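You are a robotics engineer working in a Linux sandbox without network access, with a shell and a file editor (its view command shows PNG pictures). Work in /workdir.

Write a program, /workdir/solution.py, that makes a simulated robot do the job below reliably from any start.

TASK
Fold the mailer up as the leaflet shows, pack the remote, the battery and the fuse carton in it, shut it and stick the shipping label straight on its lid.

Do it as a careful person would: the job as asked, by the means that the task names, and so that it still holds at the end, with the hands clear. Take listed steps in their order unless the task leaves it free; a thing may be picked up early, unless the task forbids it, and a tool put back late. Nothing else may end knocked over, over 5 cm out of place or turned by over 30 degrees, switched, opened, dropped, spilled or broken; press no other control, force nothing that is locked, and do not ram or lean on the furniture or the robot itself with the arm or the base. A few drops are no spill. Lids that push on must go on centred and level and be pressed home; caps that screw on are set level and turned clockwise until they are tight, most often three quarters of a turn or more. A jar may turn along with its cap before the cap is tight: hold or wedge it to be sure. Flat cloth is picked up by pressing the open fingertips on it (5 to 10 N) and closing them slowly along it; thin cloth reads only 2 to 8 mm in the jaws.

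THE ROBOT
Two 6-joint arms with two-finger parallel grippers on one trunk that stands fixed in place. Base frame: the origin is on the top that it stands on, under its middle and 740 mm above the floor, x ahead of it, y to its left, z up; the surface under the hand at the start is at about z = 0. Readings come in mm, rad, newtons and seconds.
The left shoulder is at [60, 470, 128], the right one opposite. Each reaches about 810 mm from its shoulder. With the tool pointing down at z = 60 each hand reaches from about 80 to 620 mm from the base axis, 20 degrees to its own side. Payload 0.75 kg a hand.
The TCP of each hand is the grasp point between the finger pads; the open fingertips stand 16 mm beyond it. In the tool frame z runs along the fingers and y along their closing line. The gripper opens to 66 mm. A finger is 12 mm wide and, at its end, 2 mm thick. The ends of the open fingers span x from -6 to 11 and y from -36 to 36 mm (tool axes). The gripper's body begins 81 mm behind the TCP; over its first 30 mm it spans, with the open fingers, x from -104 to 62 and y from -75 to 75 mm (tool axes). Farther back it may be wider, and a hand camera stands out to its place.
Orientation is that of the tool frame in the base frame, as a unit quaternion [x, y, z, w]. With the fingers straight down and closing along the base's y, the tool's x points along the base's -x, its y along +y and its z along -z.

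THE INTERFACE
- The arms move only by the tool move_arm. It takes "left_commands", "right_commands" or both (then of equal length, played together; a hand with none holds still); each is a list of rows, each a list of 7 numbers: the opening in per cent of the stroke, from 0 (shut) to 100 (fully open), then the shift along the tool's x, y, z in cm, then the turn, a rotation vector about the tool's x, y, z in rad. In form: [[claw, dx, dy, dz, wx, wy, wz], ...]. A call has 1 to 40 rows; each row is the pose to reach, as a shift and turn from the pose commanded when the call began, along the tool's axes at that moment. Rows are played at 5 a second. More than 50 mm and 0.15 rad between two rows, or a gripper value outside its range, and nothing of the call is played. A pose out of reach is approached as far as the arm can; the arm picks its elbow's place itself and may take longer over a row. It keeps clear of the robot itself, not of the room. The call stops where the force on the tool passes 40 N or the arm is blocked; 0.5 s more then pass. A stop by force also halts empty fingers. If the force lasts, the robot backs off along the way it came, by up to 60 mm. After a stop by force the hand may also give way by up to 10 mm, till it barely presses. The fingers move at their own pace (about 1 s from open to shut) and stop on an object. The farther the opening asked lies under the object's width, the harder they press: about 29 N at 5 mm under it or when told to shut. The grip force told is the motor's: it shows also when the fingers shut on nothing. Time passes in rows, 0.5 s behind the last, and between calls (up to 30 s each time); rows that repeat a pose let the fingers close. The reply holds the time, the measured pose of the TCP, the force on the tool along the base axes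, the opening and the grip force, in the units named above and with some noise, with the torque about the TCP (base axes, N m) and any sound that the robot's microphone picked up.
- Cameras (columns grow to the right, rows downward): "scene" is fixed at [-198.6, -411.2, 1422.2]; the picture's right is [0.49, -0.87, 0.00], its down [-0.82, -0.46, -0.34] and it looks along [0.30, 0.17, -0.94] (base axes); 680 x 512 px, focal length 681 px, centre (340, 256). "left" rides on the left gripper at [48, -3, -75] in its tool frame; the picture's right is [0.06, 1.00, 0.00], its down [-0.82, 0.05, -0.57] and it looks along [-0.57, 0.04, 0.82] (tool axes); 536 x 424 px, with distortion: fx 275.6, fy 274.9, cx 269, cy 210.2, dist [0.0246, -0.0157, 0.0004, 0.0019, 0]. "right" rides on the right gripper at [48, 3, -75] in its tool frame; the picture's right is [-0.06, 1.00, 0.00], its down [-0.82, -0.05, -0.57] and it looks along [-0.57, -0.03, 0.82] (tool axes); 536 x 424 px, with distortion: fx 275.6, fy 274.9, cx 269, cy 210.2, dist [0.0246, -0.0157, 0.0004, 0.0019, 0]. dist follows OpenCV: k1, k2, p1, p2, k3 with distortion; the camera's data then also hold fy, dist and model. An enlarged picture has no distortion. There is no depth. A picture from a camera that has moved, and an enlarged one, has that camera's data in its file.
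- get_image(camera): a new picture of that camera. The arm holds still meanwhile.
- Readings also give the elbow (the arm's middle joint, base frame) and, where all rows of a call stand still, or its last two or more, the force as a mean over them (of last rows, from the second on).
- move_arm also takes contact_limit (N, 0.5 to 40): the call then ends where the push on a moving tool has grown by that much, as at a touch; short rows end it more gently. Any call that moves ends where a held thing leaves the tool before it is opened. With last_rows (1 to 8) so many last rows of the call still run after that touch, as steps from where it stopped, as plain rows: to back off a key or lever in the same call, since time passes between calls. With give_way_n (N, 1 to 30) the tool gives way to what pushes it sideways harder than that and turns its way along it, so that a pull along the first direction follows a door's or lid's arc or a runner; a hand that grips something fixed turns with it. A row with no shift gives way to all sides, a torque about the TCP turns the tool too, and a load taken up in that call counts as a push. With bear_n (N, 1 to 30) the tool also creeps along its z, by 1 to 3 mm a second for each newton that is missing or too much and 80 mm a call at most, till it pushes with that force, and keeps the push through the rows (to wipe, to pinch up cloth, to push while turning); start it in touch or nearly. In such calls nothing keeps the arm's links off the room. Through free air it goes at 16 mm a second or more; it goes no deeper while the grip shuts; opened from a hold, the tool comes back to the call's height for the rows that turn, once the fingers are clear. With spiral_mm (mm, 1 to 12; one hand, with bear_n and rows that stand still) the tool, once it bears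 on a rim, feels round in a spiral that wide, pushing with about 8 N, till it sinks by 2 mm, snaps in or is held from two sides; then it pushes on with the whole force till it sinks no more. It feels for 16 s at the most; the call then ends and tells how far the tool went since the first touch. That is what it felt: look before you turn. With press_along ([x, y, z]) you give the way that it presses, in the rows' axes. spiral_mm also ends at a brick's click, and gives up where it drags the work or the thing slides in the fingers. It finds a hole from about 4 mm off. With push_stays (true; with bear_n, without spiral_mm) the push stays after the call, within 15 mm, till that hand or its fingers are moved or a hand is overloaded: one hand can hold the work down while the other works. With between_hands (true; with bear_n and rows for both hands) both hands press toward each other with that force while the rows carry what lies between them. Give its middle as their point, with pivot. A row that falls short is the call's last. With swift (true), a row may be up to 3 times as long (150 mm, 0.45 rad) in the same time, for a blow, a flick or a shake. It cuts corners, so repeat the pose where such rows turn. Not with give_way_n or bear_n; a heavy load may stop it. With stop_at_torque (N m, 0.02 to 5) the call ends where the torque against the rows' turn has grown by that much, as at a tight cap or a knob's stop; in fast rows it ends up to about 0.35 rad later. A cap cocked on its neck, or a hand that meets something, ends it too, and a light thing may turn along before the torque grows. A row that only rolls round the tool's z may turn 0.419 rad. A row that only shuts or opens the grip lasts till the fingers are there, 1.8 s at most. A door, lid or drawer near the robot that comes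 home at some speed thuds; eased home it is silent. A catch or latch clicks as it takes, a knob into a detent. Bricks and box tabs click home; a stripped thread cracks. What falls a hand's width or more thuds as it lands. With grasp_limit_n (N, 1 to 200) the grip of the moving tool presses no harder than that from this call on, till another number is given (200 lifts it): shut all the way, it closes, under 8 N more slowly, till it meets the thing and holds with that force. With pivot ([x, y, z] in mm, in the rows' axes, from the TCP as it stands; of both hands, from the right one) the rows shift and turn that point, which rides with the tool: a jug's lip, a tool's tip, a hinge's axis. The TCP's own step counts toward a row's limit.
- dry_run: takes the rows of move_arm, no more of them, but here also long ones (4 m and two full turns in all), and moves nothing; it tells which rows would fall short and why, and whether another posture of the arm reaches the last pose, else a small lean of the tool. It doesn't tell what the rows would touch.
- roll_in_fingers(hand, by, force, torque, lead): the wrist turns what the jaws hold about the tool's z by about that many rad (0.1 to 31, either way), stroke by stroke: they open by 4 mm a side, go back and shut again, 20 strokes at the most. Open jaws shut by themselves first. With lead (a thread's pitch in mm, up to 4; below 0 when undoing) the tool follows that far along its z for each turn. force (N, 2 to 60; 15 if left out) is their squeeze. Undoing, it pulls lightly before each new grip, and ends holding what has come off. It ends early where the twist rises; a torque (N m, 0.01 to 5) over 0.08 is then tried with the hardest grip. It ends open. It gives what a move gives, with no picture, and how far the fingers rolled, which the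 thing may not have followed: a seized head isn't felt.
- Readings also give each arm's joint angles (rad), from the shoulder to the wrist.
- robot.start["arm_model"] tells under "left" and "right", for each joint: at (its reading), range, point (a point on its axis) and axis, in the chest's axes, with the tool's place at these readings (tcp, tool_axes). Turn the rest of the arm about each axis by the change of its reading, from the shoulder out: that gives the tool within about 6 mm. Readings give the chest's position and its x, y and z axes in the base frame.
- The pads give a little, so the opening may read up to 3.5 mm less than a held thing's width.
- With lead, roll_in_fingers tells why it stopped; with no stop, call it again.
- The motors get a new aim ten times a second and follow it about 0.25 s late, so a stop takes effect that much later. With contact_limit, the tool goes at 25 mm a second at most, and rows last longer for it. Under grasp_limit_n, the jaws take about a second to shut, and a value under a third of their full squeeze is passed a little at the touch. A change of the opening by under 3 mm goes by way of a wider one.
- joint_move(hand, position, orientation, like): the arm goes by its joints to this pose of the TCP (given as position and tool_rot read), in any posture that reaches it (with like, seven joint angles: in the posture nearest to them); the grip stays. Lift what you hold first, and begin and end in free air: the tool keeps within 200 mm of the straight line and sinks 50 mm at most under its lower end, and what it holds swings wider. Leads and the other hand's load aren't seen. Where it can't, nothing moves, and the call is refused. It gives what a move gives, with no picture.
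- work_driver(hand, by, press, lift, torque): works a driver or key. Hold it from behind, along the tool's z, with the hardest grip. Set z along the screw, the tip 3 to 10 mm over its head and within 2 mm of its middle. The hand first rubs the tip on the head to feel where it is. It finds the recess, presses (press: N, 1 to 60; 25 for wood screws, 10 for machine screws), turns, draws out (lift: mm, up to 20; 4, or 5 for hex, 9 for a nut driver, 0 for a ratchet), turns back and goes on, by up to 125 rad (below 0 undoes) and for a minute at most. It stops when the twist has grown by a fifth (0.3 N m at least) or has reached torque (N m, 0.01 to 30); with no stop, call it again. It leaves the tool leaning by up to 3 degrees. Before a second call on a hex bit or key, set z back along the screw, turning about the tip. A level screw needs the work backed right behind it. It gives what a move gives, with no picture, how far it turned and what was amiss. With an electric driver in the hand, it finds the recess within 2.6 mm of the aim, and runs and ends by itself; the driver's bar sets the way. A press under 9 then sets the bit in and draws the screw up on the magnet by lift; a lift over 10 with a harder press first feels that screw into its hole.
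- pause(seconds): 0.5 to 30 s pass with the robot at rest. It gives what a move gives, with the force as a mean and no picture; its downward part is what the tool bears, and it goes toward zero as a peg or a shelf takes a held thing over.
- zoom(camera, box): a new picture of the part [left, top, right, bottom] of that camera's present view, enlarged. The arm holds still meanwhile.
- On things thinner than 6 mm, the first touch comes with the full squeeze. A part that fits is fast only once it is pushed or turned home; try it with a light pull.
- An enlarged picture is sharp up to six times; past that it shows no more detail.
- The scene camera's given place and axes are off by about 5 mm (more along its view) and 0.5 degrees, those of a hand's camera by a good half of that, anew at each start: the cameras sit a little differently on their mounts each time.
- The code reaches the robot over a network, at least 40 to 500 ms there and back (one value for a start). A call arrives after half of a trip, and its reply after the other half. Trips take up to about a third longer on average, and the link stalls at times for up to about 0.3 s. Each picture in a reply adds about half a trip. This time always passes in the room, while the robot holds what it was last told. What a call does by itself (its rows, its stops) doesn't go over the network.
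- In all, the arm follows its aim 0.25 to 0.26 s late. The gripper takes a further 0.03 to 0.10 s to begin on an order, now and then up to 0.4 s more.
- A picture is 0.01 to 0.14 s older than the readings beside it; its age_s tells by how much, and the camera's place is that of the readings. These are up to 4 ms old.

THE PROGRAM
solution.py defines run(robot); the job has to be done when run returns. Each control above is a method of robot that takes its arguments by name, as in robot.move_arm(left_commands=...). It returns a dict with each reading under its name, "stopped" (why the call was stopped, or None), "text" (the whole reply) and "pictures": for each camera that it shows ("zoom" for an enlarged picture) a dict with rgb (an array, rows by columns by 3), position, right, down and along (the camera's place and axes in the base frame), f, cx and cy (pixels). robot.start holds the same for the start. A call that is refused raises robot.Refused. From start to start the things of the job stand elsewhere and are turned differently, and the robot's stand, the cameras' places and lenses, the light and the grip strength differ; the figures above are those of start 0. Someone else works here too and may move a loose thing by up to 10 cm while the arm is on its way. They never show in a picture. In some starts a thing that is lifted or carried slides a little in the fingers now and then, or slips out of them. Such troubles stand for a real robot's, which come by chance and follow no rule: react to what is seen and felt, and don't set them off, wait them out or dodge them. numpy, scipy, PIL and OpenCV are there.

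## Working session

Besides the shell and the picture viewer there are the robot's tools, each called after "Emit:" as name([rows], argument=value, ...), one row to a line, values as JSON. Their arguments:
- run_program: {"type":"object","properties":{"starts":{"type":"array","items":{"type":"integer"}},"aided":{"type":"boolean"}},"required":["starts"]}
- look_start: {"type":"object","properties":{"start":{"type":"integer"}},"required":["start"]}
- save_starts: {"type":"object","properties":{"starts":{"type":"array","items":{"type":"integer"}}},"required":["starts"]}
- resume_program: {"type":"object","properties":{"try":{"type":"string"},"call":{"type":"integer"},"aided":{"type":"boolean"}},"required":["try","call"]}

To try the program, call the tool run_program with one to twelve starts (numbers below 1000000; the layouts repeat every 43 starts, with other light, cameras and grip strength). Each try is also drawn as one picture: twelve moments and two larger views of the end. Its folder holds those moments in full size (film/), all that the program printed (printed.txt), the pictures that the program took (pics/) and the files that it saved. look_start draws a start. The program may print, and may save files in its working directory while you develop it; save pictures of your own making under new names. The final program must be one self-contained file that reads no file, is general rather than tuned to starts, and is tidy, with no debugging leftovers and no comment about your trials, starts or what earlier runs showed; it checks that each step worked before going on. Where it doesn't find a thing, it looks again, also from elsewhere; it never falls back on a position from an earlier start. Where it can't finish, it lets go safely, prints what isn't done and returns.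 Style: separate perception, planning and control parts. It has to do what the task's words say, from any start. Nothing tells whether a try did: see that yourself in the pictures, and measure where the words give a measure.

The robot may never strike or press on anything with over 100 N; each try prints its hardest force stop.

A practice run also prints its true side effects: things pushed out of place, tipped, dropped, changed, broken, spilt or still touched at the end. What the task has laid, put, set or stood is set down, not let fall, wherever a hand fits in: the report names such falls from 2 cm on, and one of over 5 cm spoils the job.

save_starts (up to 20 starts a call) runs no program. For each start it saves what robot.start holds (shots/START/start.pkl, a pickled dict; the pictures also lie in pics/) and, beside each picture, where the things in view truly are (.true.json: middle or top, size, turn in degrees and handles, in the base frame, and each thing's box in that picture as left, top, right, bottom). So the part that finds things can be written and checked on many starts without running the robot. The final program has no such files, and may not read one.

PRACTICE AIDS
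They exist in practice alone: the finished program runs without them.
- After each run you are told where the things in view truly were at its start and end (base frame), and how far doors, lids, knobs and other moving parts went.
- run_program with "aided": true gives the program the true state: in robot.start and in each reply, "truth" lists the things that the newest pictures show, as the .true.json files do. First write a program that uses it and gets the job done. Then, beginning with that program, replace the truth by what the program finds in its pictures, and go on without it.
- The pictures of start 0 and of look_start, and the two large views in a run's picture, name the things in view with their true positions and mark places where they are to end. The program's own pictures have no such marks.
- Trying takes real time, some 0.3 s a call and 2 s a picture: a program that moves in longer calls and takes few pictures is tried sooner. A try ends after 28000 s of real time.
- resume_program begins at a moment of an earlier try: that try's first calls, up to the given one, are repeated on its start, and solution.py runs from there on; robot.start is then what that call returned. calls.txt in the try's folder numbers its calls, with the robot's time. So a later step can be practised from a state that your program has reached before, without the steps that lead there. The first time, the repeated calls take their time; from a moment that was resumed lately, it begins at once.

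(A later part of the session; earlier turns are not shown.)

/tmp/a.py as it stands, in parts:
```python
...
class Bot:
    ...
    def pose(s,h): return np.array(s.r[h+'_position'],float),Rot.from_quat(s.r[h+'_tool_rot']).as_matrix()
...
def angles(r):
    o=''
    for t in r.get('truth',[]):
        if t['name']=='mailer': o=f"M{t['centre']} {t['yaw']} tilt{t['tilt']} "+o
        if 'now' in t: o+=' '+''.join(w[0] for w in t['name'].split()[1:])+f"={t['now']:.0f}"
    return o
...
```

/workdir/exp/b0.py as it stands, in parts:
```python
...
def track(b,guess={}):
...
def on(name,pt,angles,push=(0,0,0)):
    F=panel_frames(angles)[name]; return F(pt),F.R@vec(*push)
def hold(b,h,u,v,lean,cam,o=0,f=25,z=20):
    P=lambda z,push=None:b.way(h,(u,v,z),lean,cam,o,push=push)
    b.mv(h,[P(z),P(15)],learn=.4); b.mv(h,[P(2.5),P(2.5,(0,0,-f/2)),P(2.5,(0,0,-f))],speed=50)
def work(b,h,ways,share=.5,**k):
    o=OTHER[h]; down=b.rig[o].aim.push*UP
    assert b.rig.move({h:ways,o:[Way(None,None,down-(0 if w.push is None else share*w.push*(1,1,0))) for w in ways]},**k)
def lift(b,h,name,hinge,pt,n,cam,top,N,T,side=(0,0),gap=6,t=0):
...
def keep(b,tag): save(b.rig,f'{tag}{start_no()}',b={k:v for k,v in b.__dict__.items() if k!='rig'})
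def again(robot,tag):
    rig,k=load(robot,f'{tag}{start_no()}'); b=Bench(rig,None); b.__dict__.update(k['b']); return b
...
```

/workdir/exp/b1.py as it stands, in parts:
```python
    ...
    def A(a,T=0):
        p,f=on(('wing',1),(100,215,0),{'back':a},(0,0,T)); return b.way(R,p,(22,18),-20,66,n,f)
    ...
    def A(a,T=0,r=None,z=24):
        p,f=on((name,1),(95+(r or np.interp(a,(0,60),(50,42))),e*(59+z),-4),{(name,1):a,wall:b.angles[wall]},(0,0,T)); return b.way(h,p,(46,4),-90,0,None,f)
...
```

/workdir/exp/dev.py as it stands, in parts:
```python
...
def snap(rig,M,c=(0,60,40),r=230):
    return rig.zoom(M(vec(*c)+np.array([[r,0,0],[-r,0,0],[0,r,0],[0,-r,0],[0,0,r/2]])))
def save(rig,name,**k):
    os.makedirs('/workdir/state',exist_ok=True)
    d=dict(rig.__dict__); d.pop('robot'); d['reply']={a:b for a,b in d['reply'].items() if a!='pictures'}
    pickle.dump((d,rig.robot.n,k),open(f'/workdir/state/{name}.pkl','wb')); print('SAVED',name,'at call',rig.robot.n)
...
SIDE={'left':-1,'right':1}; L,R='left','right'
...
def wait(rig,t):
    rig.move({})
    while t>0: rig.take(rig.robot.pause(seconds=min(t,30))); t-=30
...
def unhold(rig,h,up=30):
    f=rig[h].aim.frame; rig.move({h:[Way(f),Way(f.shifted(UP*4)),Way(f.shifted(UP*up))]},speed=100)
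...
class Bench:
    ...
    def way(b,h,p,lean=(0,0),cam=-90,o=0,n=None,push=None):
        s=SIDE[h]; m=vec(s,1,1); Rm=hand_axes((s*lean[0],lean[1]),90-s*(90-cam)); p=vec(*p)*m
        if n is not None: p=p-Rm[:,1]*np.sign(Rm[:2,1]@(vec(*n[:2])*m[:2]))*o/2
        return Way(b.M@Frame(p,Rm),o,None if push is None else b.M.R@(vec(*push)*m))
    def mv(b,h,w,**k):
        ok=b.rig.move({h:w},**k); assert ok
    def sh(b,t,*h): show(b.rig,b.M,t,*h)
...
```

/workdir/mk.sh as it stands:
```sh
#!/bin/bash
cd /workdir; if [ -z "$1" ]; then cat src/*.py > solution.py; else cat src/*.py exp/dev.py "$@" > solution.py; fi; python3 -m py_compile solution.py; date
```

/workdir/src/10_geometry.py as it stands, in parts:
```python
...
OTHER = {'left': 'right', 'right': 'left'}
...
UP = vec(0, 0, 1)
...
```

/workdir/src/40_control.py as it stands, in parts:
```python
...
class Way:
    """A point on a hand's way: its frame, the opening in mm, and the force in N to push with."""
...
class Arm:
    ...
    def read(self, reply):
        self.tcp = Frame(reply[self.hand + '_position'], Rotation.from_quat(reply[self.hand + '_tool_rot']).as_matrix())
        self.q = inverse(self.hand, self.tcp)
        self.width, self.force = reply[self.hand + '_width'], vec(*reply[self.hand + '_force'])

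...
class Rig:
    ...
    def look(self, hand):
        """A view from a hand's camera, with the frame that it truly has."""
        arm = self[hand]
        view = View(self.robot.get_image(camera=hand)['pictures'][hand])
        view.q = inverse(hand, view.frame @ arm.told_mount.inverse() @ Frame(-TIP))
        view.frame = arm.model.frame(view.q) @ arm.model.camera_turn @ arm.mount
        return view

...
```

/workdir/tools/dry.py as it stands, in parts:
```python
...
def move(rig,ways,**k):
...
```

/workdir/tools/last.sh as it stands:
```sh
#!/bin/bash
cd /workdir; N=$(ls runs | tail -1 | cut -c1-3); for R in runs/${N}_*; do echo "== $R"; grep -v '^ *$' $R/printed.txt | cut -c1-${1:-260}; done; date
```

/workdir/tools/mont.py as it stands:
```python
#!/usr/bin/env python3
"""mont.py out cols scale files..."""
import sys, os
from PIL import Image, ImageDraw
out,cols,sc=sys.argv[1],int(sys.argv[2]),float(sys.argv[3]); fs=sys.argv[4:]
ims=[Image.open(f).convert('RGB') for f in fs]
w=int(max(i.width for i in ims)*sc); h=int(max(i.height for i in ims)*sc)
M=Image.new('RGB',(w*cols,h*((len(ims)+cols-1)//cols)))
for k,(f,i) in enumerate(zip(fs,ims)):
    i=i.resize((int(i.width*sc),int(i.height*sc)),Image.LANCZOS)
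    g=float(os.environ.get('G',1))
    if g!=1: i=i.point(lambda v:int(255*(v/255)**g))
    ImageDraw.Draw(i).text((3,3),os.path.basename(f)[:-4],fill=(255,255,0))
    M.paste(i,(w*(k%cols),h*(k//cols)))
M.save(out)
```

View /tmp/a.png

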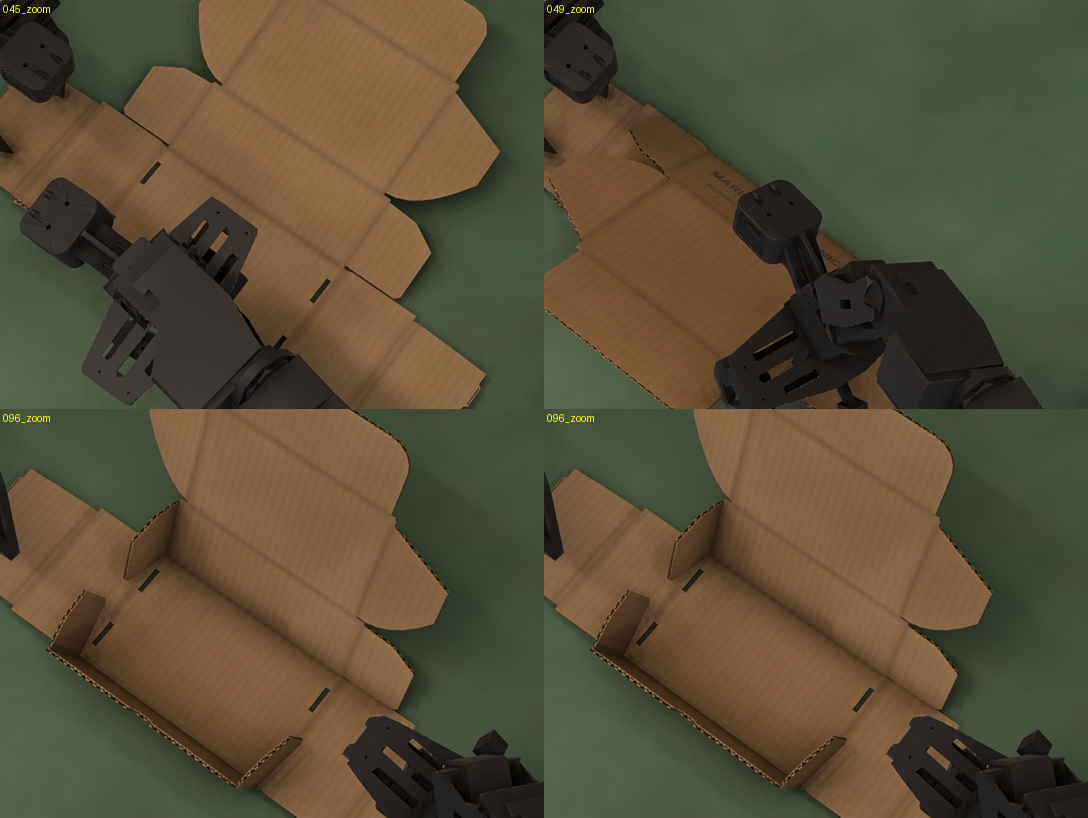

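```bash
cd /workdir
cat > exp/b2.py <<'EOF'
O,T,I=('outer',1),('rim',1),('inner',1)
def S(b,h,a,c,T_=0,o=66,lean=22,f=1,r=228,v=0):
    p,n=on(I,(r,v,0),{O:a,T:c/2,I:c/2},(0,0,T_)); return b.way(h,p,(lean,-8*min(1,a/45)),90,o,(f,0),n)
def prelift(b,h):
    rig=b.rig; o=OTHER[h]; s=SIDE[h]; fw=b.angles['front']
    G=lambda a,z,op,f=0:b.way(o,on('front',(-30,-59-50,1.5),{'front':a})[0]+UP*z,(8,0),0,op,push=(0,0,-f))
    rig.move({o:[b.way(o,(150,-70,110),(15,0),20,40),G(fw,55,40),G(fw,0,40)],h:[b.way(h,(256,-25,z),(20,0),90,66,(1,0)) for z in (100,40,8)]})
    b.mv(o,G(90,0,25)); b.mv(o,G(90,0,0)); b.mv(o,G(90,30,0),speed=60); b.sh('held',o)
    b.mv(h,S(b,h,4,0,r=238,v=-25),speed=60)
    rig.move({o:[G(90,15,0),G(90,0,0,4),G(90,0,0,5)],h:[S(b,h,a,5,t,r=r,v=-25) for a,t,r in((15,1,234),(30,1.5,230),(48,1.5,228))]},speed=70); b.sh('bent',o,h); wait(rig,1)
    rig.move({o:G(90,0,0),h:[S(b,h,30,0),S(b,h,12,0,r=245)]}); b.mv(o,G(90,0,30)); b.mv(o,G(90,55,30)); track(b,{('outer',s):18,('rim',s):0,('inner',s):0}); b.sh('let')
def roll1(b,h,top=115):
    rig=b.rig; o=OTHER[h]; s=SIDE[h]; A=lambda *a,**k:S(b,h,*a,**k)
    b.mv(o,b.way(o,(40,-8,100),(8,-5),90,0)); hold(b,o,40,-5,(8,-5),90,z=60); b.angles['outer',s]=0
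    work(b,h,[A(x,5,1.4*(x>25)) for x in np.linspace(15,90,6)],speed=100); b.sh('up',h); rig.look(h)
    work(b,h,[A(90,x,3,40,22) for x in (20,45,70)],speed=80); b.sh('over',h)
    work(b,h,[A(90,x,3,40,22) for x in (95,top)],speed=80); b.sh('over',h); wait(rig,2); snap(rig,b.M,(0,0,40),160)
    work(b,h,[A(90,x,0,40,22) for x in (90,60)]+[A(80,50,0,40),A(60,45,0,50),A(45,40,0,66)]); track(b,{('outer',s):50,('rim',s):30,('inner',s):30}); b.sh('rest',h); snap(rig,b.M,(0,0,40),160)
EOF
cat > exp/m.py <<'EOF'
def main(robot):
    b=again(robot,'ears'); prelift(b,L); keep(b,'pre'); assert b.angles['outer',-1]>8; roll1(b,L); keep(b,'half')
EOF
./mk.sh exp/b[012].py exp/m.py && python3 tools/dry.py 65
```

```text
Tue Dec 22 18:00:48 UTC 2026
#75 prelift: b.mv(o,G(90,0,25)); b.mv(o,G(90,0,0)); b.mv(o,G(90 ->  r:front -3
#79 prelift: rig.move({o:[G(90,15,0),G(90,0,0,4),G(90,0,0,5)],h ->  HANDS -3
#80 wait: rig.move({}) ->  HANDS -3
#82 prelift: rig.move({o:G(90,0,0),h:[S(b,h,30,0),S(b,h,12,0,r= ->  HANDS 12
#83 prelift: rig.move({o:G(90,0,0),h:[S(b,h,30,0),S(b,h,12,0,r= ->  r:front -3
real 1 s
sim time 34
```

```bash
cd /workdir && sed -i 's/(-30,-59-50,1.5)/(26,-59-50,1.5)/; s/G(90,0,0,4),G(90,0,0,5)/G(90,0,0,6),G(90,0,0,7)/' exp/b2.py && ./mk.sh exp/b[012].py exp/m.py && python3 tools/dry.py 65
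```

```text
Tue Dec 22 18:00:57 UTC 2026
#75 prelift: b.mv(o,G(90,0,25)); b.mv(o,G(90,0,0)); b.mv(o,G(90 ->  r:front -3
#83 prelift: rig.move({o:G(90,0,0),h:[S(b,h,30,0),S(b,h,12,0,r= ->  r:front -3
real 1 s
sim time 34
```

Emit:
resume_program(try="020_start65", call=73, aided=true)

```text
start 65: the program ran to its end; ended at 217 s after 18 calls; force stops 1, the hardest at 46 N; side effects: return mailer is still touched; return mailer left inner is still touched; picture: runs/021_start65/film.png
truly, at the start (base frame, mm): mailer middle [288.0, 51.0, 2.0], turned -89.0 degrees; remote middle [536.0, 276.0, 8.0], turned 75.0 degrees; mailer inside top [292.0, 51.0, 3.0], turned -89.0 degrees; battery middle [314.0, 396.0, 8.0], turned -126.0 degrees; fuse carton middle [160.0, 280.0, 8.0], turned -49.0 degrees; shipping label middle [275.0, -359.0, 75.0], turned -71.0 degrees; mailer right back ear middle [384.0, -69.0, 2.0], turned to 0.0 degrees (shut 90.0, open 0.0); mailer right outer wall middle [291.0, -83.0, 2.0], turned to -0.0 degrees (shut 90.0, open 0.0); mailer back wall middle [383.0, 53.0, 2.0], turned to -0.0 degrees (shut 90.0, open 0.0); mailer right wall top middle [292.0, -122.0, 2.0], turned to 0.0 degrees (shut 90.0, open 0.0); mailer right lid wing middle [478.0, -59.0, 2.0], turned to 0.0 degrees (shut 90.0, open 0.0); mailer right inner wall middle [293.0, -160.0, 2.0], turned to 0.0 degrees (shut 90.0, open 0.0); mailer lid middle [476.0, 55.0, 2.0], turned to -0.0 degrees (shut 90.0, open 0.0); mailer right front ear middle [198.0, -72.0, 2.0], turned to -0.0 degrees (shut 90.0, open 0.0); mailer front wall middle [194.0, 49.0, 2.0], turned to 0.0 degrees (shut 90.0, open 0.0); mailer left back ear middle [379.0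, 174.0, 2.0], turned to 0.0 degrees (shut 90.0, open 0.0)
truly, at the end (base frame, mm): mailer middle [251.0, 38.0, 2.0], turned -92.0 degrees; remote middle [536.0, 276.0, 8.0], turned 75.0 degrees; mailer inside top [255.0, 38.0, 3.0], turned -92.0 degrees; fuse carton middle [160.0, 280.0, 8.0], turned -49.0 degrees; shipping label middle [275.0, -359.0, 75.0], turned -71.0 degrees; mailer left inner wall middle [253.0, 101.0, 98.0], turned to 11.9 degrees (shut 90.0, open 0.0); mailer right front ear middle [209.0, -61.0, 40.0], turned to 79.1 degrees (shut 90.0, open 0.0); mailer front wall middle [186.0, 40.0, 36.0], turned to 79.6 degrees (shut 90.0, open 0.0); mailer left wall top middle [254.0, 132.0, 75.0], turned to 41.7 degrees (shut 90.0, open 0.0); mailer right outer wall middle [247.0, -96.0, 2.0], turned to 0.6 degrees (shut 90.0, open 0.0); mailer back wall middle [324.0, 36.0, 34.0], turned to 67.2 degrees (shut 90.0, open 0.0); mailer left outer wall middle [254.0, 135.0, 37.0], turned to 91.3 degrees (shut 90.0, open 0.0); mailer left back ear middle [302.0, 128.0, 43.0], turned to 96.9 degrees (shut 90.0, open 0.0); mailer left front ear middle [214.0, 131.0, 40.0], turned to 95.9 degrees (shut 90.0, open 0.0); mailer right back ear middle [320.0, -86.0, 33.0], turned to -1.1 degrees (shut 90.0, open 0.0); mailer lid middle [360.0, 35.0, 120.0], turned to 0.2 degrees (shut 90.0, open 0.0)
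truly, parts that move: mailer right back ear turns from 90 (shut) to 0 (open) degrees: 0 at the start, -4.1 to 0.1 on the way, -1.1 at the end; mailer right outer wall turns from 90 (shut) to 0 (open) degrees: -0 at the start, -0 to 0.6 on the way, 0.6 at the end; mailer back wall turns from 90 (shut) to 0 (open) degrees: -0 at the start, -0 to 116.2 on the way, 67.2 at the end; mailer right wall top turns from 90 (shut) to 0 (open) degrees: 0 at the start, 0 to 0.2 on the way, 0.1 at the end; mailer right lid wing turns from 90 (shut) to 0 (open) degrees: 0 at the start, 0 to 13.1 on the way, 5.5 at the end; mailer right inner wall turns from 90 (shut) to 0 (open) degrees: 0 at the start, 0 to 0 on the way, -0 at the end; mailer lid turns from 90 (shut) to 0 (open) degrees: -0 at the start, -0 to 14.7 on the way, 0.2 at the end; mailer right front ear turns from 90 (shut) to 0 (open) degrees: -0 at the start, -13.6 to 137.1 on the way, 79.1 at the end
0.6 -2.7] F[-6 -2 -3] w66 | M[250, 41, 2] -91 t0 bw=68 fw=80 lbe=88 lfe=88 liw=6 low=85 lwt=10 rbe=-1 rfe=79
#90 over: l[-33.5  4.5 116. ] e[-5.8 5. 11.3] F[-27 -8 19] w38 | M[250, 40, 2] -91 t0 bw=68 fw=80 lbe=98 lfe=101 liw=13 low=92 lwt=38 rbe=-1 rfe=79
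   >> 91 ['stopped in row 3 (left hand): the force on the tool passed its limit at 46 N (the readings are from after the stop); the commanded pose is now the measured one']
ASSERT ush is None else share*w.push*(1,1,0))) for w in ways]},**k)
real 100 s
```

```bash
cd /workdir && tools/last.sh; ls runs/021_start65/pics
```

```text
== runs/021_start65
#77 held: r[ 26.5 -58.7 77.2] e[ 0.5 0.3 -4.3] F[ 2 0 -5] w2 | M[249, 41, 15] -91 t11 bw=67 fw=78 lbe=86 lfe=81 rfe=79
#79 bent: r[ 27.8 -61.4 51.9] e[ 1.8 -2.4 0.4] F[ 5 -1 6] w2 l[-151.9 -25.9 112.1] e[ 0.1 -0. -0.2] F[-6 -2 -2] w66 | M[249, 40, 2] -91 t0 bw=67 fw=89 lbe=86 lfe=84 liw=12 llw=-12 low=38 lwt=16 rfe=79
#84 let: | M[250, 41, 2] -91 t0 bw=68 fw=82 lbe=86 lfe=81 liw=1 llw=-12 low=18 lwt=5 rfe=79
SAVED pre65 at call 84
#88 up: l[-64.1 -0.3 140.7] e[ 0.3 0.6 -2.7] F[-6 -2 -3] w66 | M[250, 41, 2] -91 t0 bw=68 fw=80 lbe=88 lfe=88 liw=6 low=85 lwt=10 rbe=-1 rfe=79
#90 over: l[-33.5  4.5 116. ] e[-5.8 5. 11.3] F[-27 -8 19] w38 | M[250, 40, 2] -91 t0 bw=68 fw=80 lbe=98 lfe=101 liw=13 low=92 lwt=38 rbe=-1 rfe=79
   >> 91 ['stopped in row 3 (left hand): the force on the tool passed its limit at 46 N (the readings are from after the stop); the commanded pose is now the measured one']
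ASSERT ush is None else share*w.push*(1,1,0))) for w in ways]},**k)
real 100 s
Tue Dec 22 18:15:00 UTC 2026
097_zoom.json
097_zoom.png
116_left.json
116_left.png
```

View /workdir/runs/021_start65/film.png

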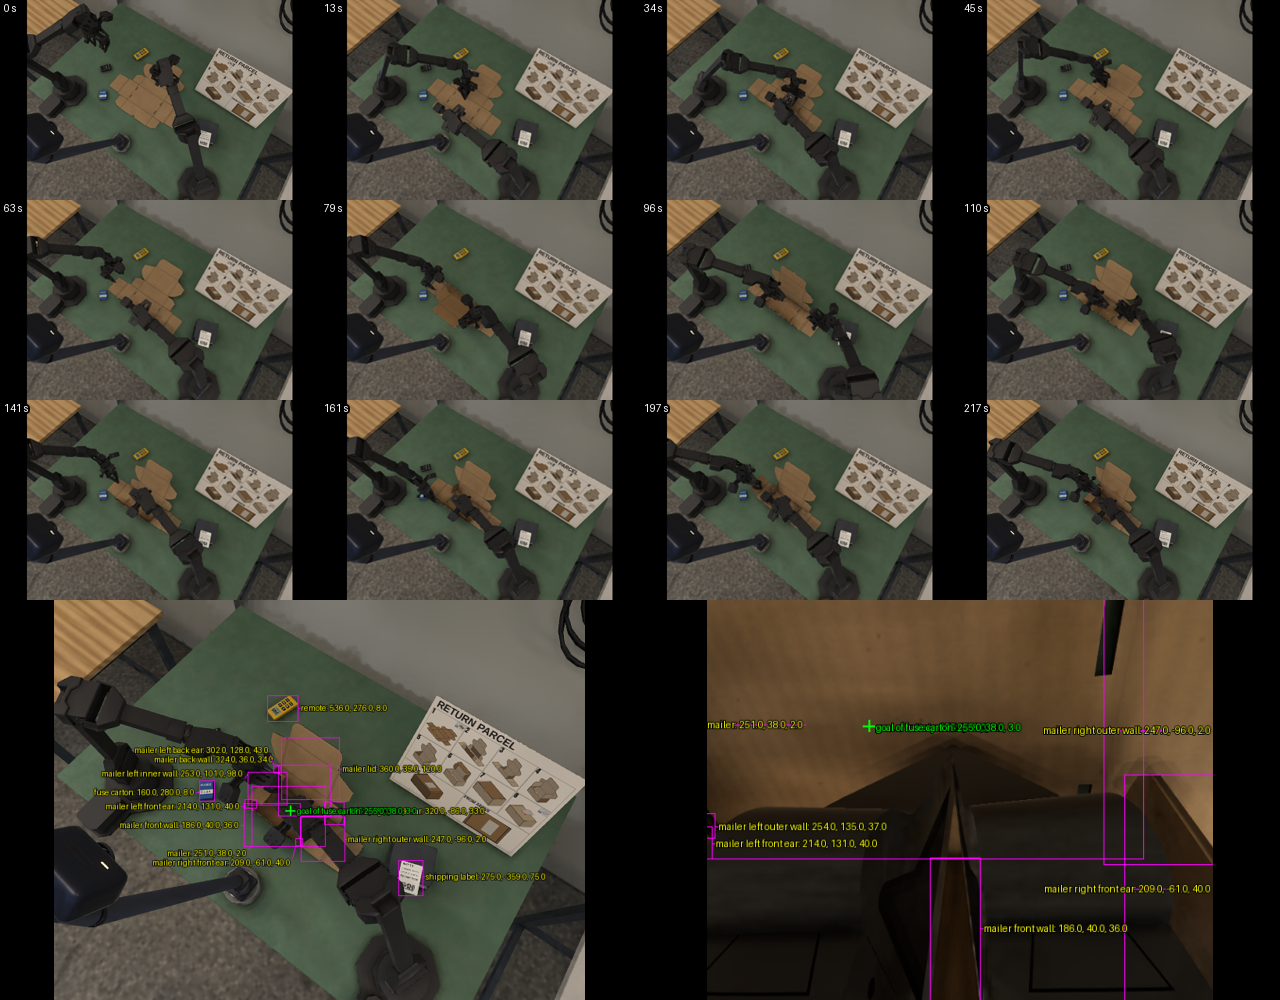

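```bash
cd /workdir
python3 - <<'EOF'
s=open('/workdir/exp/b0.py').read()
s=s.replace("    assert b.rig.move({h:ways,o:","    ok=b.rig.move({h:ways,o:").replace("for w in ways]},**k)\n","for w in ways]},**k); assert ok\n")
open('/workdir/exp/b0.py','w').write(s)
s=open('/workdir/exp/b2.py').read()
s=s[:s.index('def roll1')].replace("(48,1.5,228))","(45,1.5,228),(60,1.5,228))").replace("[S(b,h,30,0),S(b,h,12,0,r=245)]","[S(b,h,40,0),S(b,h,20,0,r=240)]")
s+='''def roll(b,h):
    rig=b.rig; o=OTHER[h]; s=SIDE[h]
    def A(a,c,T_,lean,op=66,r=228):
        p,n=on(I,(r,0,0),{O:a,T:c/2,I:c/2},(0,0,T_)); return b.way(h,p,(lean,-6),90,op,(-1,0),n if c<105 else (0,0,-T_))
    b.mv(o,b.way(o,(50,-8,100),(8,-5),90,0)); hold(b,o,50,-5,(8,-5),90,z=60); b.angles['outer',s]=0
    work(b,h,[S(b,h,x,5,1.4) for x in (35,50,65,80)],speed=100); wait(rig,1)
    work(b,h,[S(b,h,x,5) for x in (60,40,30)]+[b.way(h,(225,0,125),(25,-6),90,66,(1,0)),b.way(h,(230,0,130),(30,-6),90,20,(-1,0)),A(35,5,0,32,20)]); b.sh('ready',h)
    work(b,h,[A(x,5,1.4,32,20) for x in (50,65,80,90)]+[A(90,c,3,l) for c,l in ((25,30),(50,25),(75,18),(100,12))],speed=80); b.sh('over',h); rig.look(h)
    unhold(rig,o,95); b.mv(o,b.way(o,(120,-20,110),(15,-5),90,0)); b.sh('alone',h)
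    for c,l,op,f in ((120,8,60,4),(140,2,48,4),(160,-4,32,3),(172,-7,20,2),(180,-7,14,2)):
        b.mv(h,A(90,c,f,l,op),speed=50); b.sh(f'c{c}',h)
    snap(rig,b.M,(0,0,40),160); rig.look(h)
    b.mv(h,Way(None,0)); b.sh('pinch',h); wait(rig,1); b.mv(h,Way(None,30)); b.sh('open',h); rig.look(h)
    unhold(rig,h,80); b.mv(h,b.way(h,(200,-20,110),(15,-5),90,66)); snap(rig,b.M,(0,0,40),160); b.sh('end')
'''
open('/workdir/exp/b2.py','w').write(s)
EOF
sed -i 's/roll1/roll/' exp/m.py; ./mk.sh exp/b[012].py exp/m.py && python3 tools/dry.py 65
```

```text
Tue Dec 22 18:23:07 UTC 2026
#75 prelift: b.mv(o,G(90,0,25)); b.mv(o,G(90,0,0)); b.mv(o,G(90 ->  r:front -3
#83 prelift: rig.move({o:G(90,0,0),h:[S(b,h,40,0),S(b,h,20,0,r= ->  r:front -3
#91 work: ok=b.rig.move({h:ways,o:[Way(None,None,down-(0 if  ->  lq5 2.22..3.08
#92 work: ok=b.rig.move({h:ways,o:[Way(None,None,down-(0 if  ->  lq5 2.07..3.01
#93 unhold: f=rig[h].aim.frame; rig.move({h:[Way(f),Way(f.shif ->  HANDS 6
#97 roll: b.mv(h,A(90,c,f,l,op),speed=50); b.sh(f'c{c}',h) ->  l:('front ear', -1) 1
#98 roll: b.mv(h,A(90,c,f,l,op),speed=50); b.sh(f'c{c}',h) ->  l:('front ear', -1) -2
#99 roll: b.mv(h,A(90,c,f,l,op),speed=50); b.sh(f'c{c}',h) ->  l:('front ear', -1) -1
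#100 roll: b.mv(h,Way(None,0)); b.sh('pinch',h); wait(rig,1); ->  l:('front ear', -1) -3
real 2 s
sim time 64
```

```bash
cd /workdir && sed -i 's/return b.way(h,p,(lean,-6),90,op/return b.way(h,p,(lean,-6),90-max(lean-18,0),op/; s/unhold(rig,o,95); b.mv(o,b.way(o,(120,-20,110),(15,-5),90,0))/unhold(rig,o,6); b.mv(o,[b.way(o,(75,-8,85),(12,-5),90,0),b.way(o,(130,-20,110),(15,-5),90,0)])/' exp/b2.py; ./mk.sh exp/b[012].py exp/m.py && python3 tools/dry.py 65 | grep -v ear
```

```text
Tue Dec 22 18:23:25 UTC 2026
#75 prelift: b.mv(o,G(90,0,25)); b.mv(o,G(90,0,0)); b.mv(o,G(90 ->  r:front -3
#83 prelift: rig.move({o:G(90,0,0),h:[S(b,h,40,0),S(b,h,20,0,r= ->  r:front -3
real 2 s
sim time 63
```

Emit:
resume_program(try="020_start65", call=73, aided=true)

```text
start 65: the program ran to its end; ended at 230 s after 23 calls; force stops 1, the hardest at 40 N; side effects: return mailer left inner is still touched; picture: runs/022_start65/film.png
truly, at the start (base frame, mm): mailer middle [288.0, 51.0, 2.0], turned -89.0 degrees; remote middle [536.0, 276.0, 8.0], turned 75.0 degrees; mailer inside top [292.0, 51.0, 3.0], turned -89.0 degrees; battery middle [314.0, 396.0, 8.0], turned -126.0 degrees; fuse carton middle [160.0, 280.0, 8.0], turned -49.0 degrees; shipping label middle [275.0, -359.0, 75.0], turned -71.0 degrees; mailer right back ear middle [384.0, -69.0, 2.0], turned to 0.0 degrees (shut 90.0, open 0.0); mailer right outer wall middle [291.0, -83.0, 2.0], turned to -0.0 degrees (shut 90.0, open 0.0); mailer back wall middle [383.0, 53.0, 2.0], turned to -0.0 degrees (shut 90.0, open 0.0); mailer right wall top middle [292.0, -122.0, 2.0], turned to 0.0 degrees (shut 90.0, open 0.0); mailer right lid wing middle [478.0, -59.0, 2.0], turned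 to 0.0 degrees (shut 90.0, open 0.0); mailer right inner wall middle [293.0, -160.0, 2.0], turned to 0.0 degrees (shut 90.0, open 0.0); mailer lid middle [476.0, 55.0, 2.0], turned to -0.0 degrees (shut 90.0, open 0.0); mailer right front ear middle [198.0, -72.0, 2.0], turned to -0.0 degrees (shut 90.0, open 0.0); mailer front wall middle [194.0, 49.0, 2.0], turned to 0.0 degrees (shut 90.0, open 0.0); mailer left back ear middle [379.0, 174.0, 2.0], turned to 0.0 degrees (shut 90.0, open 0.0)
truly, at the end (base frame, mm): mailer middle [251.0, 41.0, 2.0], turned -91.0 degrees; remote middle [536.0, 276.0, 8.0], turned 75.0 degrees; mailer inside top [255.0, 41.0, 3.0], turned -91.0 degrees; battery middle [314.0, 396.0, 8.0], turned -126.0 degrees; fuse carton middle [160.0, 280.0, 8.0], turned -49.0 degrees; shipping label middle [275.0, -359.0, 75.0], turned -71.0 degrees; mailer left inner wall middle [252.0, 109.0, 78.0], turned to 6.9 degrees (shut 90.0, open 0.0); mailer left wall top middle [253.0, 147.0, 72.0], turned to 85.3 degrees (shut 90.0, open 0.0); mailer left front ear middle [212.0, 133.0, 40.0], turned to 97.9 degrees (shut 90.0, open 0.0); mailer left outer wall middle [253.0, 145.0, 37.0], turned to 80.9 degrees (shut 90.0, open 0.0); mailer left back ear middle [301.0, 126.0, 43.0], turned to 109.8 degrees (shut 90.0, open 0.0); mailer right front ear middle [209.0, -59.0, 40.0], turned to 79.1 degrees (shut 90.0, open 0.0); mailer front wall middle [185.0, 42.0, 36.0], turned to 78.3 degrees (shut 90.0, open 0.0); mailer back wall middle [323.0, 39.0, 35.0], turned to 67.7 degrees (shut 90.0, open 0.0); mailer right outer wall middle [249.0, -93.0, 2.0], turned to 0.0 degrees (shut 90.0, open 0.0); mailer left lid wing middle [366.0, 151.0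, 118.0], turned to -12.3 degrees (shut 90.0, open 0.0)
truly, parts that move: mailer right back ear turns from 90 (shut) to 0 (open) degrees: 0 at the start, -1.1 to 0 on the way, -1.1 at the end; mailer right outer wall turns from 90 (shut) to 0 (open) degrees: -0 at the start, -0 to 0.3 on the way, 0 at the end; mailer back wall turns from 90 (shut) to 0 (open) degrees: -0 at the start, -0 to 67.7 on the way, 67.7 at the end; mailer right wall top turns from 90 (shut) to 0 (open) degrees: 0 at the start, 0 to 0.1 on the way, 0.1 at the end; mailer right lid wing turns from 90 (shut) to 0 (open) degrees: 0 at the start, 0 to 5.5 on the way, 5.5 at the end; mailer right inner wall turns from 90 (shut) to 0 (open) degrees: 0 at the start, 0 to 0 on the way, -0 at the end; mailer lid turns from 90 (shut) to 0 (open) degrees: -0 at the start, -0 to 0.1 on the way, 0.1 at the end; mailer right front ear turns from 90 (shut) to 0 (open) degrees: -0 at the start, -0 to 79.2 on the way, 79.1 at the end
3 -4.5 83.1] e[ 7.8 -4.8 20.4] F[ -7 -12 25] w65 | M[249, 42, 2] -91 t0 bw=67 fw=78 lbe=104 lfe=93 liw=6 low=79 lwt=86 rbe=-1 rfe=79
#95 alone: l[-66.4 -4.1 82.9] e[ 7.7 -4.5 20.3] F[-3 -8 24] w65 | M[249, 42, 2] -91 t0 bw=67 fw=78 lbe=105 lfe=93 liw=6 llw=-12 low=79 lwt=86 rfe=79
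   >> 96 ['stopped in row 2 (left hand): the force on the tool passed its limit at 40 N (the readings are from after the stop); the commanded pose is now the measured one']
ASSERT ok=b.rig.move({h:w},**k); assert ok
real 133 s
```

```bash
cd /workdir && tools/last.sh; ls runs/022_start65/pics runs/022_start65/film; python3 -c "
from PIL import Image
import glob
a=Image.open('runs/022_start65/film.png').crop((0,600,1280,1000)); b=Image.open(sorted(glob.glob('runs/022_start65/pics/*left.png'))[-1])
c=Image.new('RGB',(1280,824)); c.paste(a,(0,0)); c.paste(b,(0,400)); c.save('/tmp/a.png')"
```

```text
== runs/022_start65
#77 held: r[ 26.5 -59.5 76.3] e[ 0.5 -0.5 -5.2] F[ 1 -1 -4] w2 | M[248, 42, 14] -90 t11 bw=67 fw=79 lbe=86 lfe=81 rfe=79
#79 bent: r[ 27.9 -61.  51.7] e[ 1.9 -2.  0.2] F[2 0 7] w2 l[-128.8 -26.6 127.3] e[ 0.8 -0.7 -0.5] F[-6 -2 -2] w66 | M[249, 40, 2] -91 t0 bw=67 fw=89 lbe=86 lfe=86 liw=9 llw=-12 low=52 lwt=15 rfe=79
#84 let: | M[249, 42, 2] -91 t0 bw=67 fw=82 lbe=86 lfe=81 liw=1 llw=-12 low=24 lwt=6 rfe=79
SAVED pre65 at call 84
#91 ready: l[-210.  -1.8  72.9] e[ 0.7 0.3 -0.3] F[-4 1 6] w19 | M[249, 42, 2] -91 t0 bw=67 fw=80 lfe=81 liw=22 low=8 lwt=39 rbe=-1 rfe=79
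#92 over: l[-66.3 -4.5 83.1] e[ 7.8 -4.8 20.4] F[ -7 -12 25] w65 | M[249, 42, 2] -91 t0 bw=67 fw=78 lbe=104 lfe=93 liw=6 low=79 lwt=86 rbe=-1 rfe=79
#95 alone: l[-66.4 -4.1 82.9] e[ 7.7 -4.5 20.3] F[-3 -8 24] w65 | M[249, 42, 2] -91 t0 bw=67 fw=78 lbe=105 lfe=93 liw=6 llw=-12 low=79 lwt=86 rfe=79
   >> 96 ['stopped in row 2 (left hand): the force on the tool passed its limit at 40 N (the readings are from after the stop); the commanded pose is now the measured one']
ASSERT ok=b.rig.move({h:w},**k); assert ok
real 133 s
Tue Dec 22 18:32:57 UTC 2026
runs/022_start65/film:
00_177s.png
01_177s.png
02_187s.png
03_187s.png
04_198s.png
05_198s.png
06_209s.png
07_209s.png
08_224s.png
09_224s.png
10_230s.png
11_230s.png

runs/022_start65/pics:
098_zoom.json
098_zoom.png
122_left.json
122_left.png
```

View /tmp/a.png

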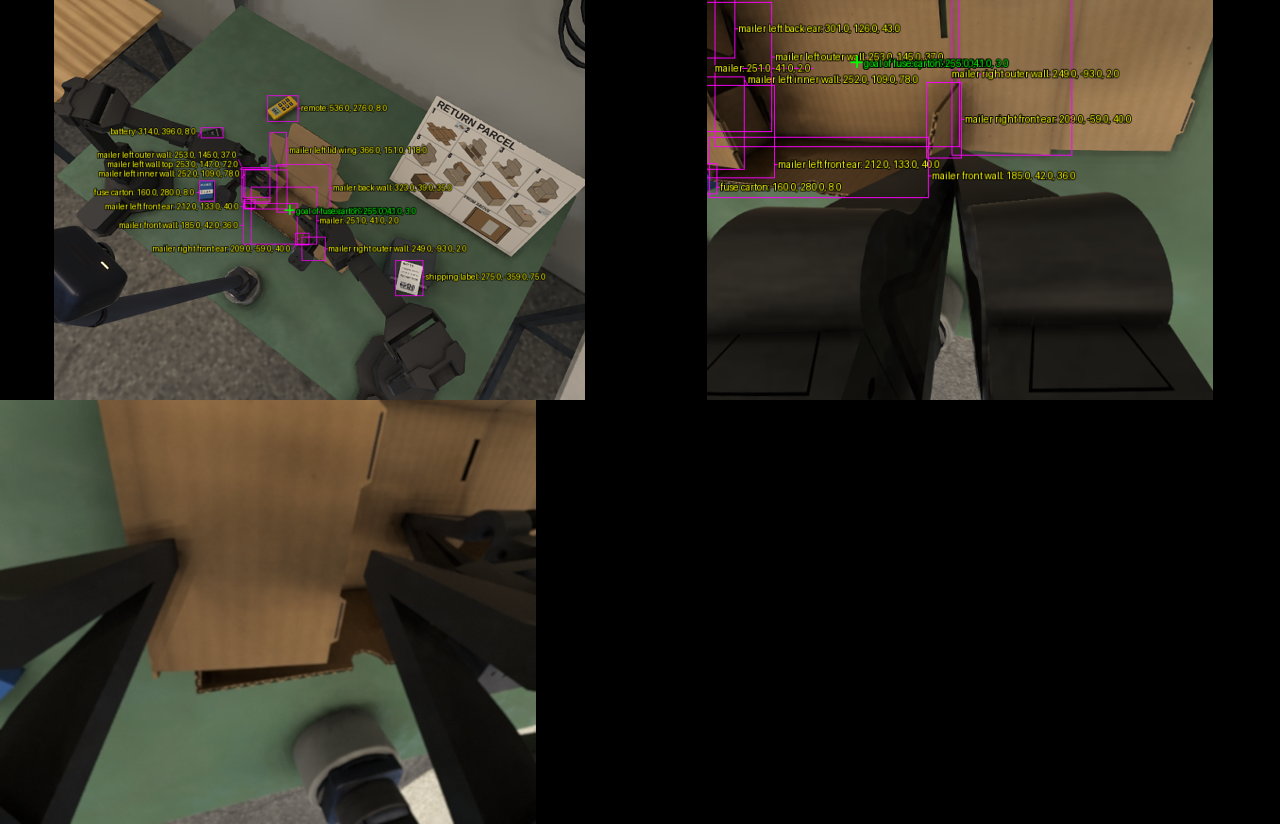

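```bash
cd /workdir && python3 - <<'EOF'
s=open('/workdir/exp/b2.py').read()
s=s[:s.index('def roll')]
s+='''def roll(b,h):
    rig=b.rig; o=OTHER[h]; s=SIDE[h]
    def P(f,u,z,lean,op,fu=0,fz=0): return b.way(h,(u,0,z),(lean,-6),88,op,(f,0),(fu,0,fz))
    b.mv(o,b.way(o,(50,-8,100),(8,-5),90,0)); hold(b,o,50,-5,(8,-5),90,z=60); b.angles['outer',s]=0
    work(b,h,[S(b,h,x,5,1.4,r=r) for x,r in ((30,230),(45,226),(60,222),(75,220))]+[P(1,98,121,22,40,-2),P(1,78,116,22,34,-3,-1),P(1,61,106,22,34,-3,-3),P(1,53,90,22,30,-2,-4),P(1,52,80,22,30,-1,-4)],speed=90); b.sh('over',h)
    work(b,h,[P(1,52,80,22,20,-1,-4),P(1,52,80,20,8,-1,-4),P(-1,46,84,10,8,-1,-4)]+[P(-1,50,94,6,op,-1,-3) for op in (8,18,28,38,48,58,66)],speed=80); b.sh('wide',h)
    work(b,h,[P(-1,50,80,20,66,0,-4),P(-1,50,75,19,59,0,-4),P(-1,50,70,18,52,0,-4)],speed=60); b.sh('astride',h); rig.look(h)
    unhold(rig,o,6); b.mv(o,[b.way(o,(75,-8,85),(12,-5),90,0),b.way(o,(130,-20,110),(15,-5),90,0)]); b.sh('alone',h); keep(b,'alone')
    for w in ([(52,62,13,48),(54,54,8,45)],[(58,48,4,41),(63,42,0,36)],[(69,37,-2,30),(76,34,-4,23)],[(82,32,-6,17),(88,31,-7,12)]):
        b.mv(h,[P(-1,*x,0,-4) for x in w],speed=50); b.sh(f'c',h)
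    snap(rig,b.M,(0,0,40),160); rig.look(h)
    b.mv(h,Way(None,0)); b.sh('pinch',h); wait(rig,1); b.mv(h,Way(None,30)); b.sh('open',h); rig.look(h)
    unhold(rig,h,80); b.mv(h,b.way(h,(200,-20,110),(15,-5),90,66)); snap(rig,b.M,(0,0,40),160); b.sh('end')
'''
open('/workdir/exp/b2.py','w').write(s)
EOF
cat > exp/m.py <<'EOF'
def main(robot):
    b=again(robot,'pre'); roll(b,L); keep(b,'half')
EOF
./mk.sh exp/b[012].py exp/m.py && python3 tools/dry.py 65 | grep -v ear; grep -c . runs/022_start65/calls.txt; sed -n '72,75p;83,86p' runs/022_start65/calls.txt | cut -c1-100
```

```text
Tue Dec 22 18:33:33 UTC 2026
#88 work: ok=b.rig.move({h:ways,o:[Way(None,None,down-(0 if  ->  HANDS 10
real 1 s
sim time 34
96
72 177.4 s move_arm
73 177.6 s zoom
74 185.6 s move_arm
75 186.9 s move_arm
83 201.0 s move_arm
84 202.6 s move_arm
85 206.8 s move_arm
86 208.8 s move_arm
```

```bash
cd /workdir && cat > exp/m.py <<'EOF'
def main(robot):
    b=again(robot,'ears'); prelift(b,L); roll(b,L); keep(b,'half')
EOF
./mk.sh exp/b[012].py exp/m.py
```

```text
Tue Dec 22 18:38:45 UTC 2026
```

Emit:
resume_program(try="020_start65", call=73, aided=true)

```text
start 65: the program ran to its end; ended at 240 s after 34 calls; force stops 0; side effects: none; picture: runs/023_start65/film.png
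truly, at the start (base frame, mm): mailer middle [288.0, 51.0, 2.0], turned -89.0 degrees; remote middle [536.0, 276.0, 8.0], turned 75.0 degrees; mailer inside top [292.0, 51.0, 3.0], turned -89.0 degrees; battery middle [314.0, 396.0, 8.0], turned -126.0 degrees; fuse carton middle [160.0, 280.0, 8.0], turned -49.0 degrees; shipping label middle [275.0, -359.0, 75.0], turned -71.0 degrees; mailer right back ear middle [384.0, -69.0, 2.0], turned to 0.0 degrees (shut 90.0, open 0.0); mailer right outer wall middle [291.0, -83.0, 2.0], turned to -0.0 degrees (shut 90.0, open 0.0); mailer back wall middle [383.0, 53.0, 2.0], turned to -0.0 degrees (shut 90.0, open 0.0); mailer right wall top middle [292.0, -122.0, 2.0], turned to 0.0 degrees (shut 90.0, open 0.0); mailer right lid wing middle [478.0, -59.0, 2.0], turned to 0.0 degrees (shut 90.0, open 0.0); mailer right inner wall middle [293.0, -160.0, 2.0], turned to 0.0 degrees (shut 90.0, open 0.0); mailer lid middle [476.0, 55.0, 2.0], turned to -0.0 degrees (shut 90.0, open 0.0); mailer right front ear middle [198.0, -72.0, 2.0], turned to -0.0 degrees (shut 90.0, open 0.0); mailer front wall middle [194.0, 49.0, 2.0], turned to 0.0 degrees (shut 90.0, open 0.0); mailer left back ear middle [379.0, 174.0, 2.0], turned to 0.0 degrees (shut 90.0, open 0.0)
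truly, at the end (base frame, mm): mailer middle [247.0, 40.0, 2.0], turned -90.0 degrees; remote middle [536.0, 276.0, 8.0], turned 75.0 degrees; mailer inside top [251.0, 40.0, 3.0], turned -90.0 degrees; battery middle [314.0, 396.0, 8.0], turned -126.0 degrees; fuse carton middle [160.0, 280.0, 8.0], turned -49.0 degrees; shipping label middle [275.0, -359.0, 75.0], turned -71.0 degrees; mailer left wall top middle [246.0, 184.0, 60.0], turned to 27.6 degrees (shut 90.0, open 0.0); mailer right front ear middle [208.0, -60.0, 40.0], turned to 78.9 degrees (shut 90.0, open 0.0); mailer left inner wall middle [246.0, 157.0, 84.0], turned to 64.5 degrees (shut 90.0, open 0.0); mailer right outer wall middle [248.0, -94.0, 2.0], turned to 0.1 degrees (shut 90.0, open 0.0); mailer left outer wall middle [246.0, 161.0, 29.0], turned to 50.8 degrees (shut 90.0, open 0.0); mailer right wall top middle [248.0, -133.0, 2.0], turned to 0.8 degrees (shut 90.0, open 0.0); mailer left front ear middle [207.0, 139.0, 40.0], turned to 81.4 degrees (shut 90.0, open 0.0); mailer right back ear middle [322.0, -81.0, 32.0], turned to -1.0 degrees (shut 90.0, open 0.0); mailer right lid wing middle [359.0, -73.0, 119.0], turned to 5.4 degrees (shut 90.0, open 0.0); mailer right inner wall middle [248.0, -171.0, 3.0], turned to 0.9 degrees (shut 90.0, open 0.0)
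truly, parts that move: mailer right back ear turns from 90 (shut) to 0 (open) degrees: 0 at the start, -1.1 to 0 on the way, -1 at the end; mailer right outer wall turns from 90 (shut) to 0 (open) degrees: -0 at the start, -0 to 2.1 on the way, 0.1 at the end; mailer back wall turns from 90 (shut) to 0 (open) degrees: -0 at the start, -0 to 67.1 on the way, 67.1 at the end; mailer right wall top turns from 90 (shut) to 0 (open) degrees: 0 at the start, 0 to 5.4 on the way, 0.8 at the end; mailer right lid wing turns from 90 (shut) to 0 (open) degrees: 0 at the start, 0 to 5.5 on the way, 5.4 at the end; mailer right inner wall turns from 90 (shut) to 0 (open) degrees: 0 at the start, 0 to 0.9 on the way, 0.9 at the end; mailer lid turns from 90 (shut) to 0 (open) degrees: -0 at the start, -0 to 0.1 on the way, 0.1 at the end; mailer right front ear turns from 90 (shut) to 0 (open) degrees: -0 at the start, -0 to 79.2 on the way, 78.9 at the end
18] w36 | M[250, 38, 2] -91 t0 bw=67 fw=80 lbe=89 lfe=89 liw=109 llw=-12 low=89 lwt=28 rfe=79
#100 pinch: l[-81.1  0.2 48.6] e[12.9 0.4 16.9] F[ 0 -4 16] w36 | M[250, 38, 2] -91 t0 bw=67 fw=80 lbe=89 lfe=89 liw=109 llw=-12 low=89 lwt=27 rfe=79
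#103 open: l[-81.  0.2 48.8] e[12.9 0.4 17.1] F[ 2 -2 13] w36 | M[250, 38, 2] -91 t0 bw=67 fw=80 lbe=89 lfe=89 liw=109 llw=-12 low=89 lwt=26 rfe=79
#107 end: | M[247, 40, 2] -90 t0 lfe=81 liw=64 low=51 lwt=28 rbe=-1 rfe=79 rlw=5
SAVED half65 at call 107
real 239 s
```

```bash
cd /workdir && tools/last.sh | sed 's/ rbe=-1//; s/ rfe=79//; s/ llw=-12//'; R=$(ls -d runs/* | tail -1); python3 tools/mont.py /tmp/a.png 3 0.7 $(ls $R/pics/*.png | tail -6)
```

```text
== runs/023_start65
#77 held: r[ 26.3 -58.9 76.3] e[ 0.3 0.1 -5.2] F[ 1 0 -4] w2 | M[249, 41, 14] -91 t11 bw=67 fw=79 lbe=86 lfe=81
#79 bent: r[ 28. -60.7 52.3] e[ 2. -1.7 0.8] F[ 4 -1 5] w2 l[-129.1 -26.4 126.9] e[ 0.6 -0.5 -0.8] F[-6 -1 -3] w66 | M[249, 40, 2] -91 t0 bw=67 fw=89 lbe=86 lfe=86 liw=8 low=54 lwt=11
#84 let: | M[250, 40, 2] -91 t0 bw=67 fw=82 lbe=86 lfe=81 liw=1 low=26 lwt=3
#88 over: l[-37.2  0.7 83.9] e[ 0.9 0.5 -1.8] F[1 2 7] w30 | M[250, 40, 2] -91 t0 bw=67 fw=80 lbe=101 lfe=96 liw=26 low=91 lwt=60
#89 wide: l[-82.6 -2.1 87.3] e[ 0.2 -1.2 -3.2] F[7 3 2] w66 | M[250, 40, 2] -91 t0 bw=67 fw=80 lbe=86 lfe=88 liw=26 low=83 lwt=58
#90 astride: l[-75.7 -0.9 61.4] e[-1. -0.4 -0.5] F[-6 -2 2] w52 | M[250, 40, 2] -91 t0 bw=67 fw=80 lbe=100 lfe=92 liw=46 low=90 lwt=54
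#93 alone: l[-75.2 -0.9 61.3] e[-0.5 -0.4 -0.6] F[2 1 4] w52 | M[250, 40, 2] -91 t0 bw=67 fw=80 lbe=101 lfe=93 liw=46 low=90 lwt=53
SAVED alone65 at call 93
#94 c: l[-77.  -0.4 51.1] e[-0.7 0.2 0.3] F[-5 -2 4] w45 | M[250, 39, 2] -91 t0 bw=67 fw=80 lbe=99 lfe=104 liw=89 low=93 lwt=32
#95 c: l[-78.1  0.3 47.5] e[2.9 0.9 5.6] F[-6 -4 11] w37 | M[250, 38, 2] -91 t0 bw=67 fw=80 lbe=94 lfe=94 liw=102 low=91 lwt=31
#96 c: l[-79.8  0.3 47.7] e[ 7.7 0.8 13. ] F[-7 -5 16] w36 | M[250, 38, 2] -91 t0 bw=67 fw=80 lbe=91 lfe=90 liw=107 low=90 lwt=28
#97 c: l[-81.  0.2 48.5] e[12.9 0.4 16.8] F[ 2 -4 18] w36 | M[250, 38, 2] -91 t0 bw=67 fw=80 lbe=89 lfe=89 liw=109 low=89 lwt=28
#100 pinch: l[-81.1  0.2 48.6] e[12.9 0.4 16.9] F[ 0 -4 16] w36 | M[250, 38, 2] -91 t0 bw=67 fw=80 lbe=89 lfe=89 liw=109 low=89 lwt=27
#103 open: l[-81.  0.2 48.8] e[12.9 0.4 17.1] F[ 2 -2 13] w36 | M[250, 38, 2] -91 t0 bw=67 fw=80 lbe=89 lfe=89 liw=109 low=89 lwt=26
#107 end: | M[247, 40, 2] -90 t0 lfe=81 liw=64 low=51 lwt=28 rlw=5
SAVED half65 at call 107
real 239 s
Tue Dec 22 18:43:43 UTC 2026
```

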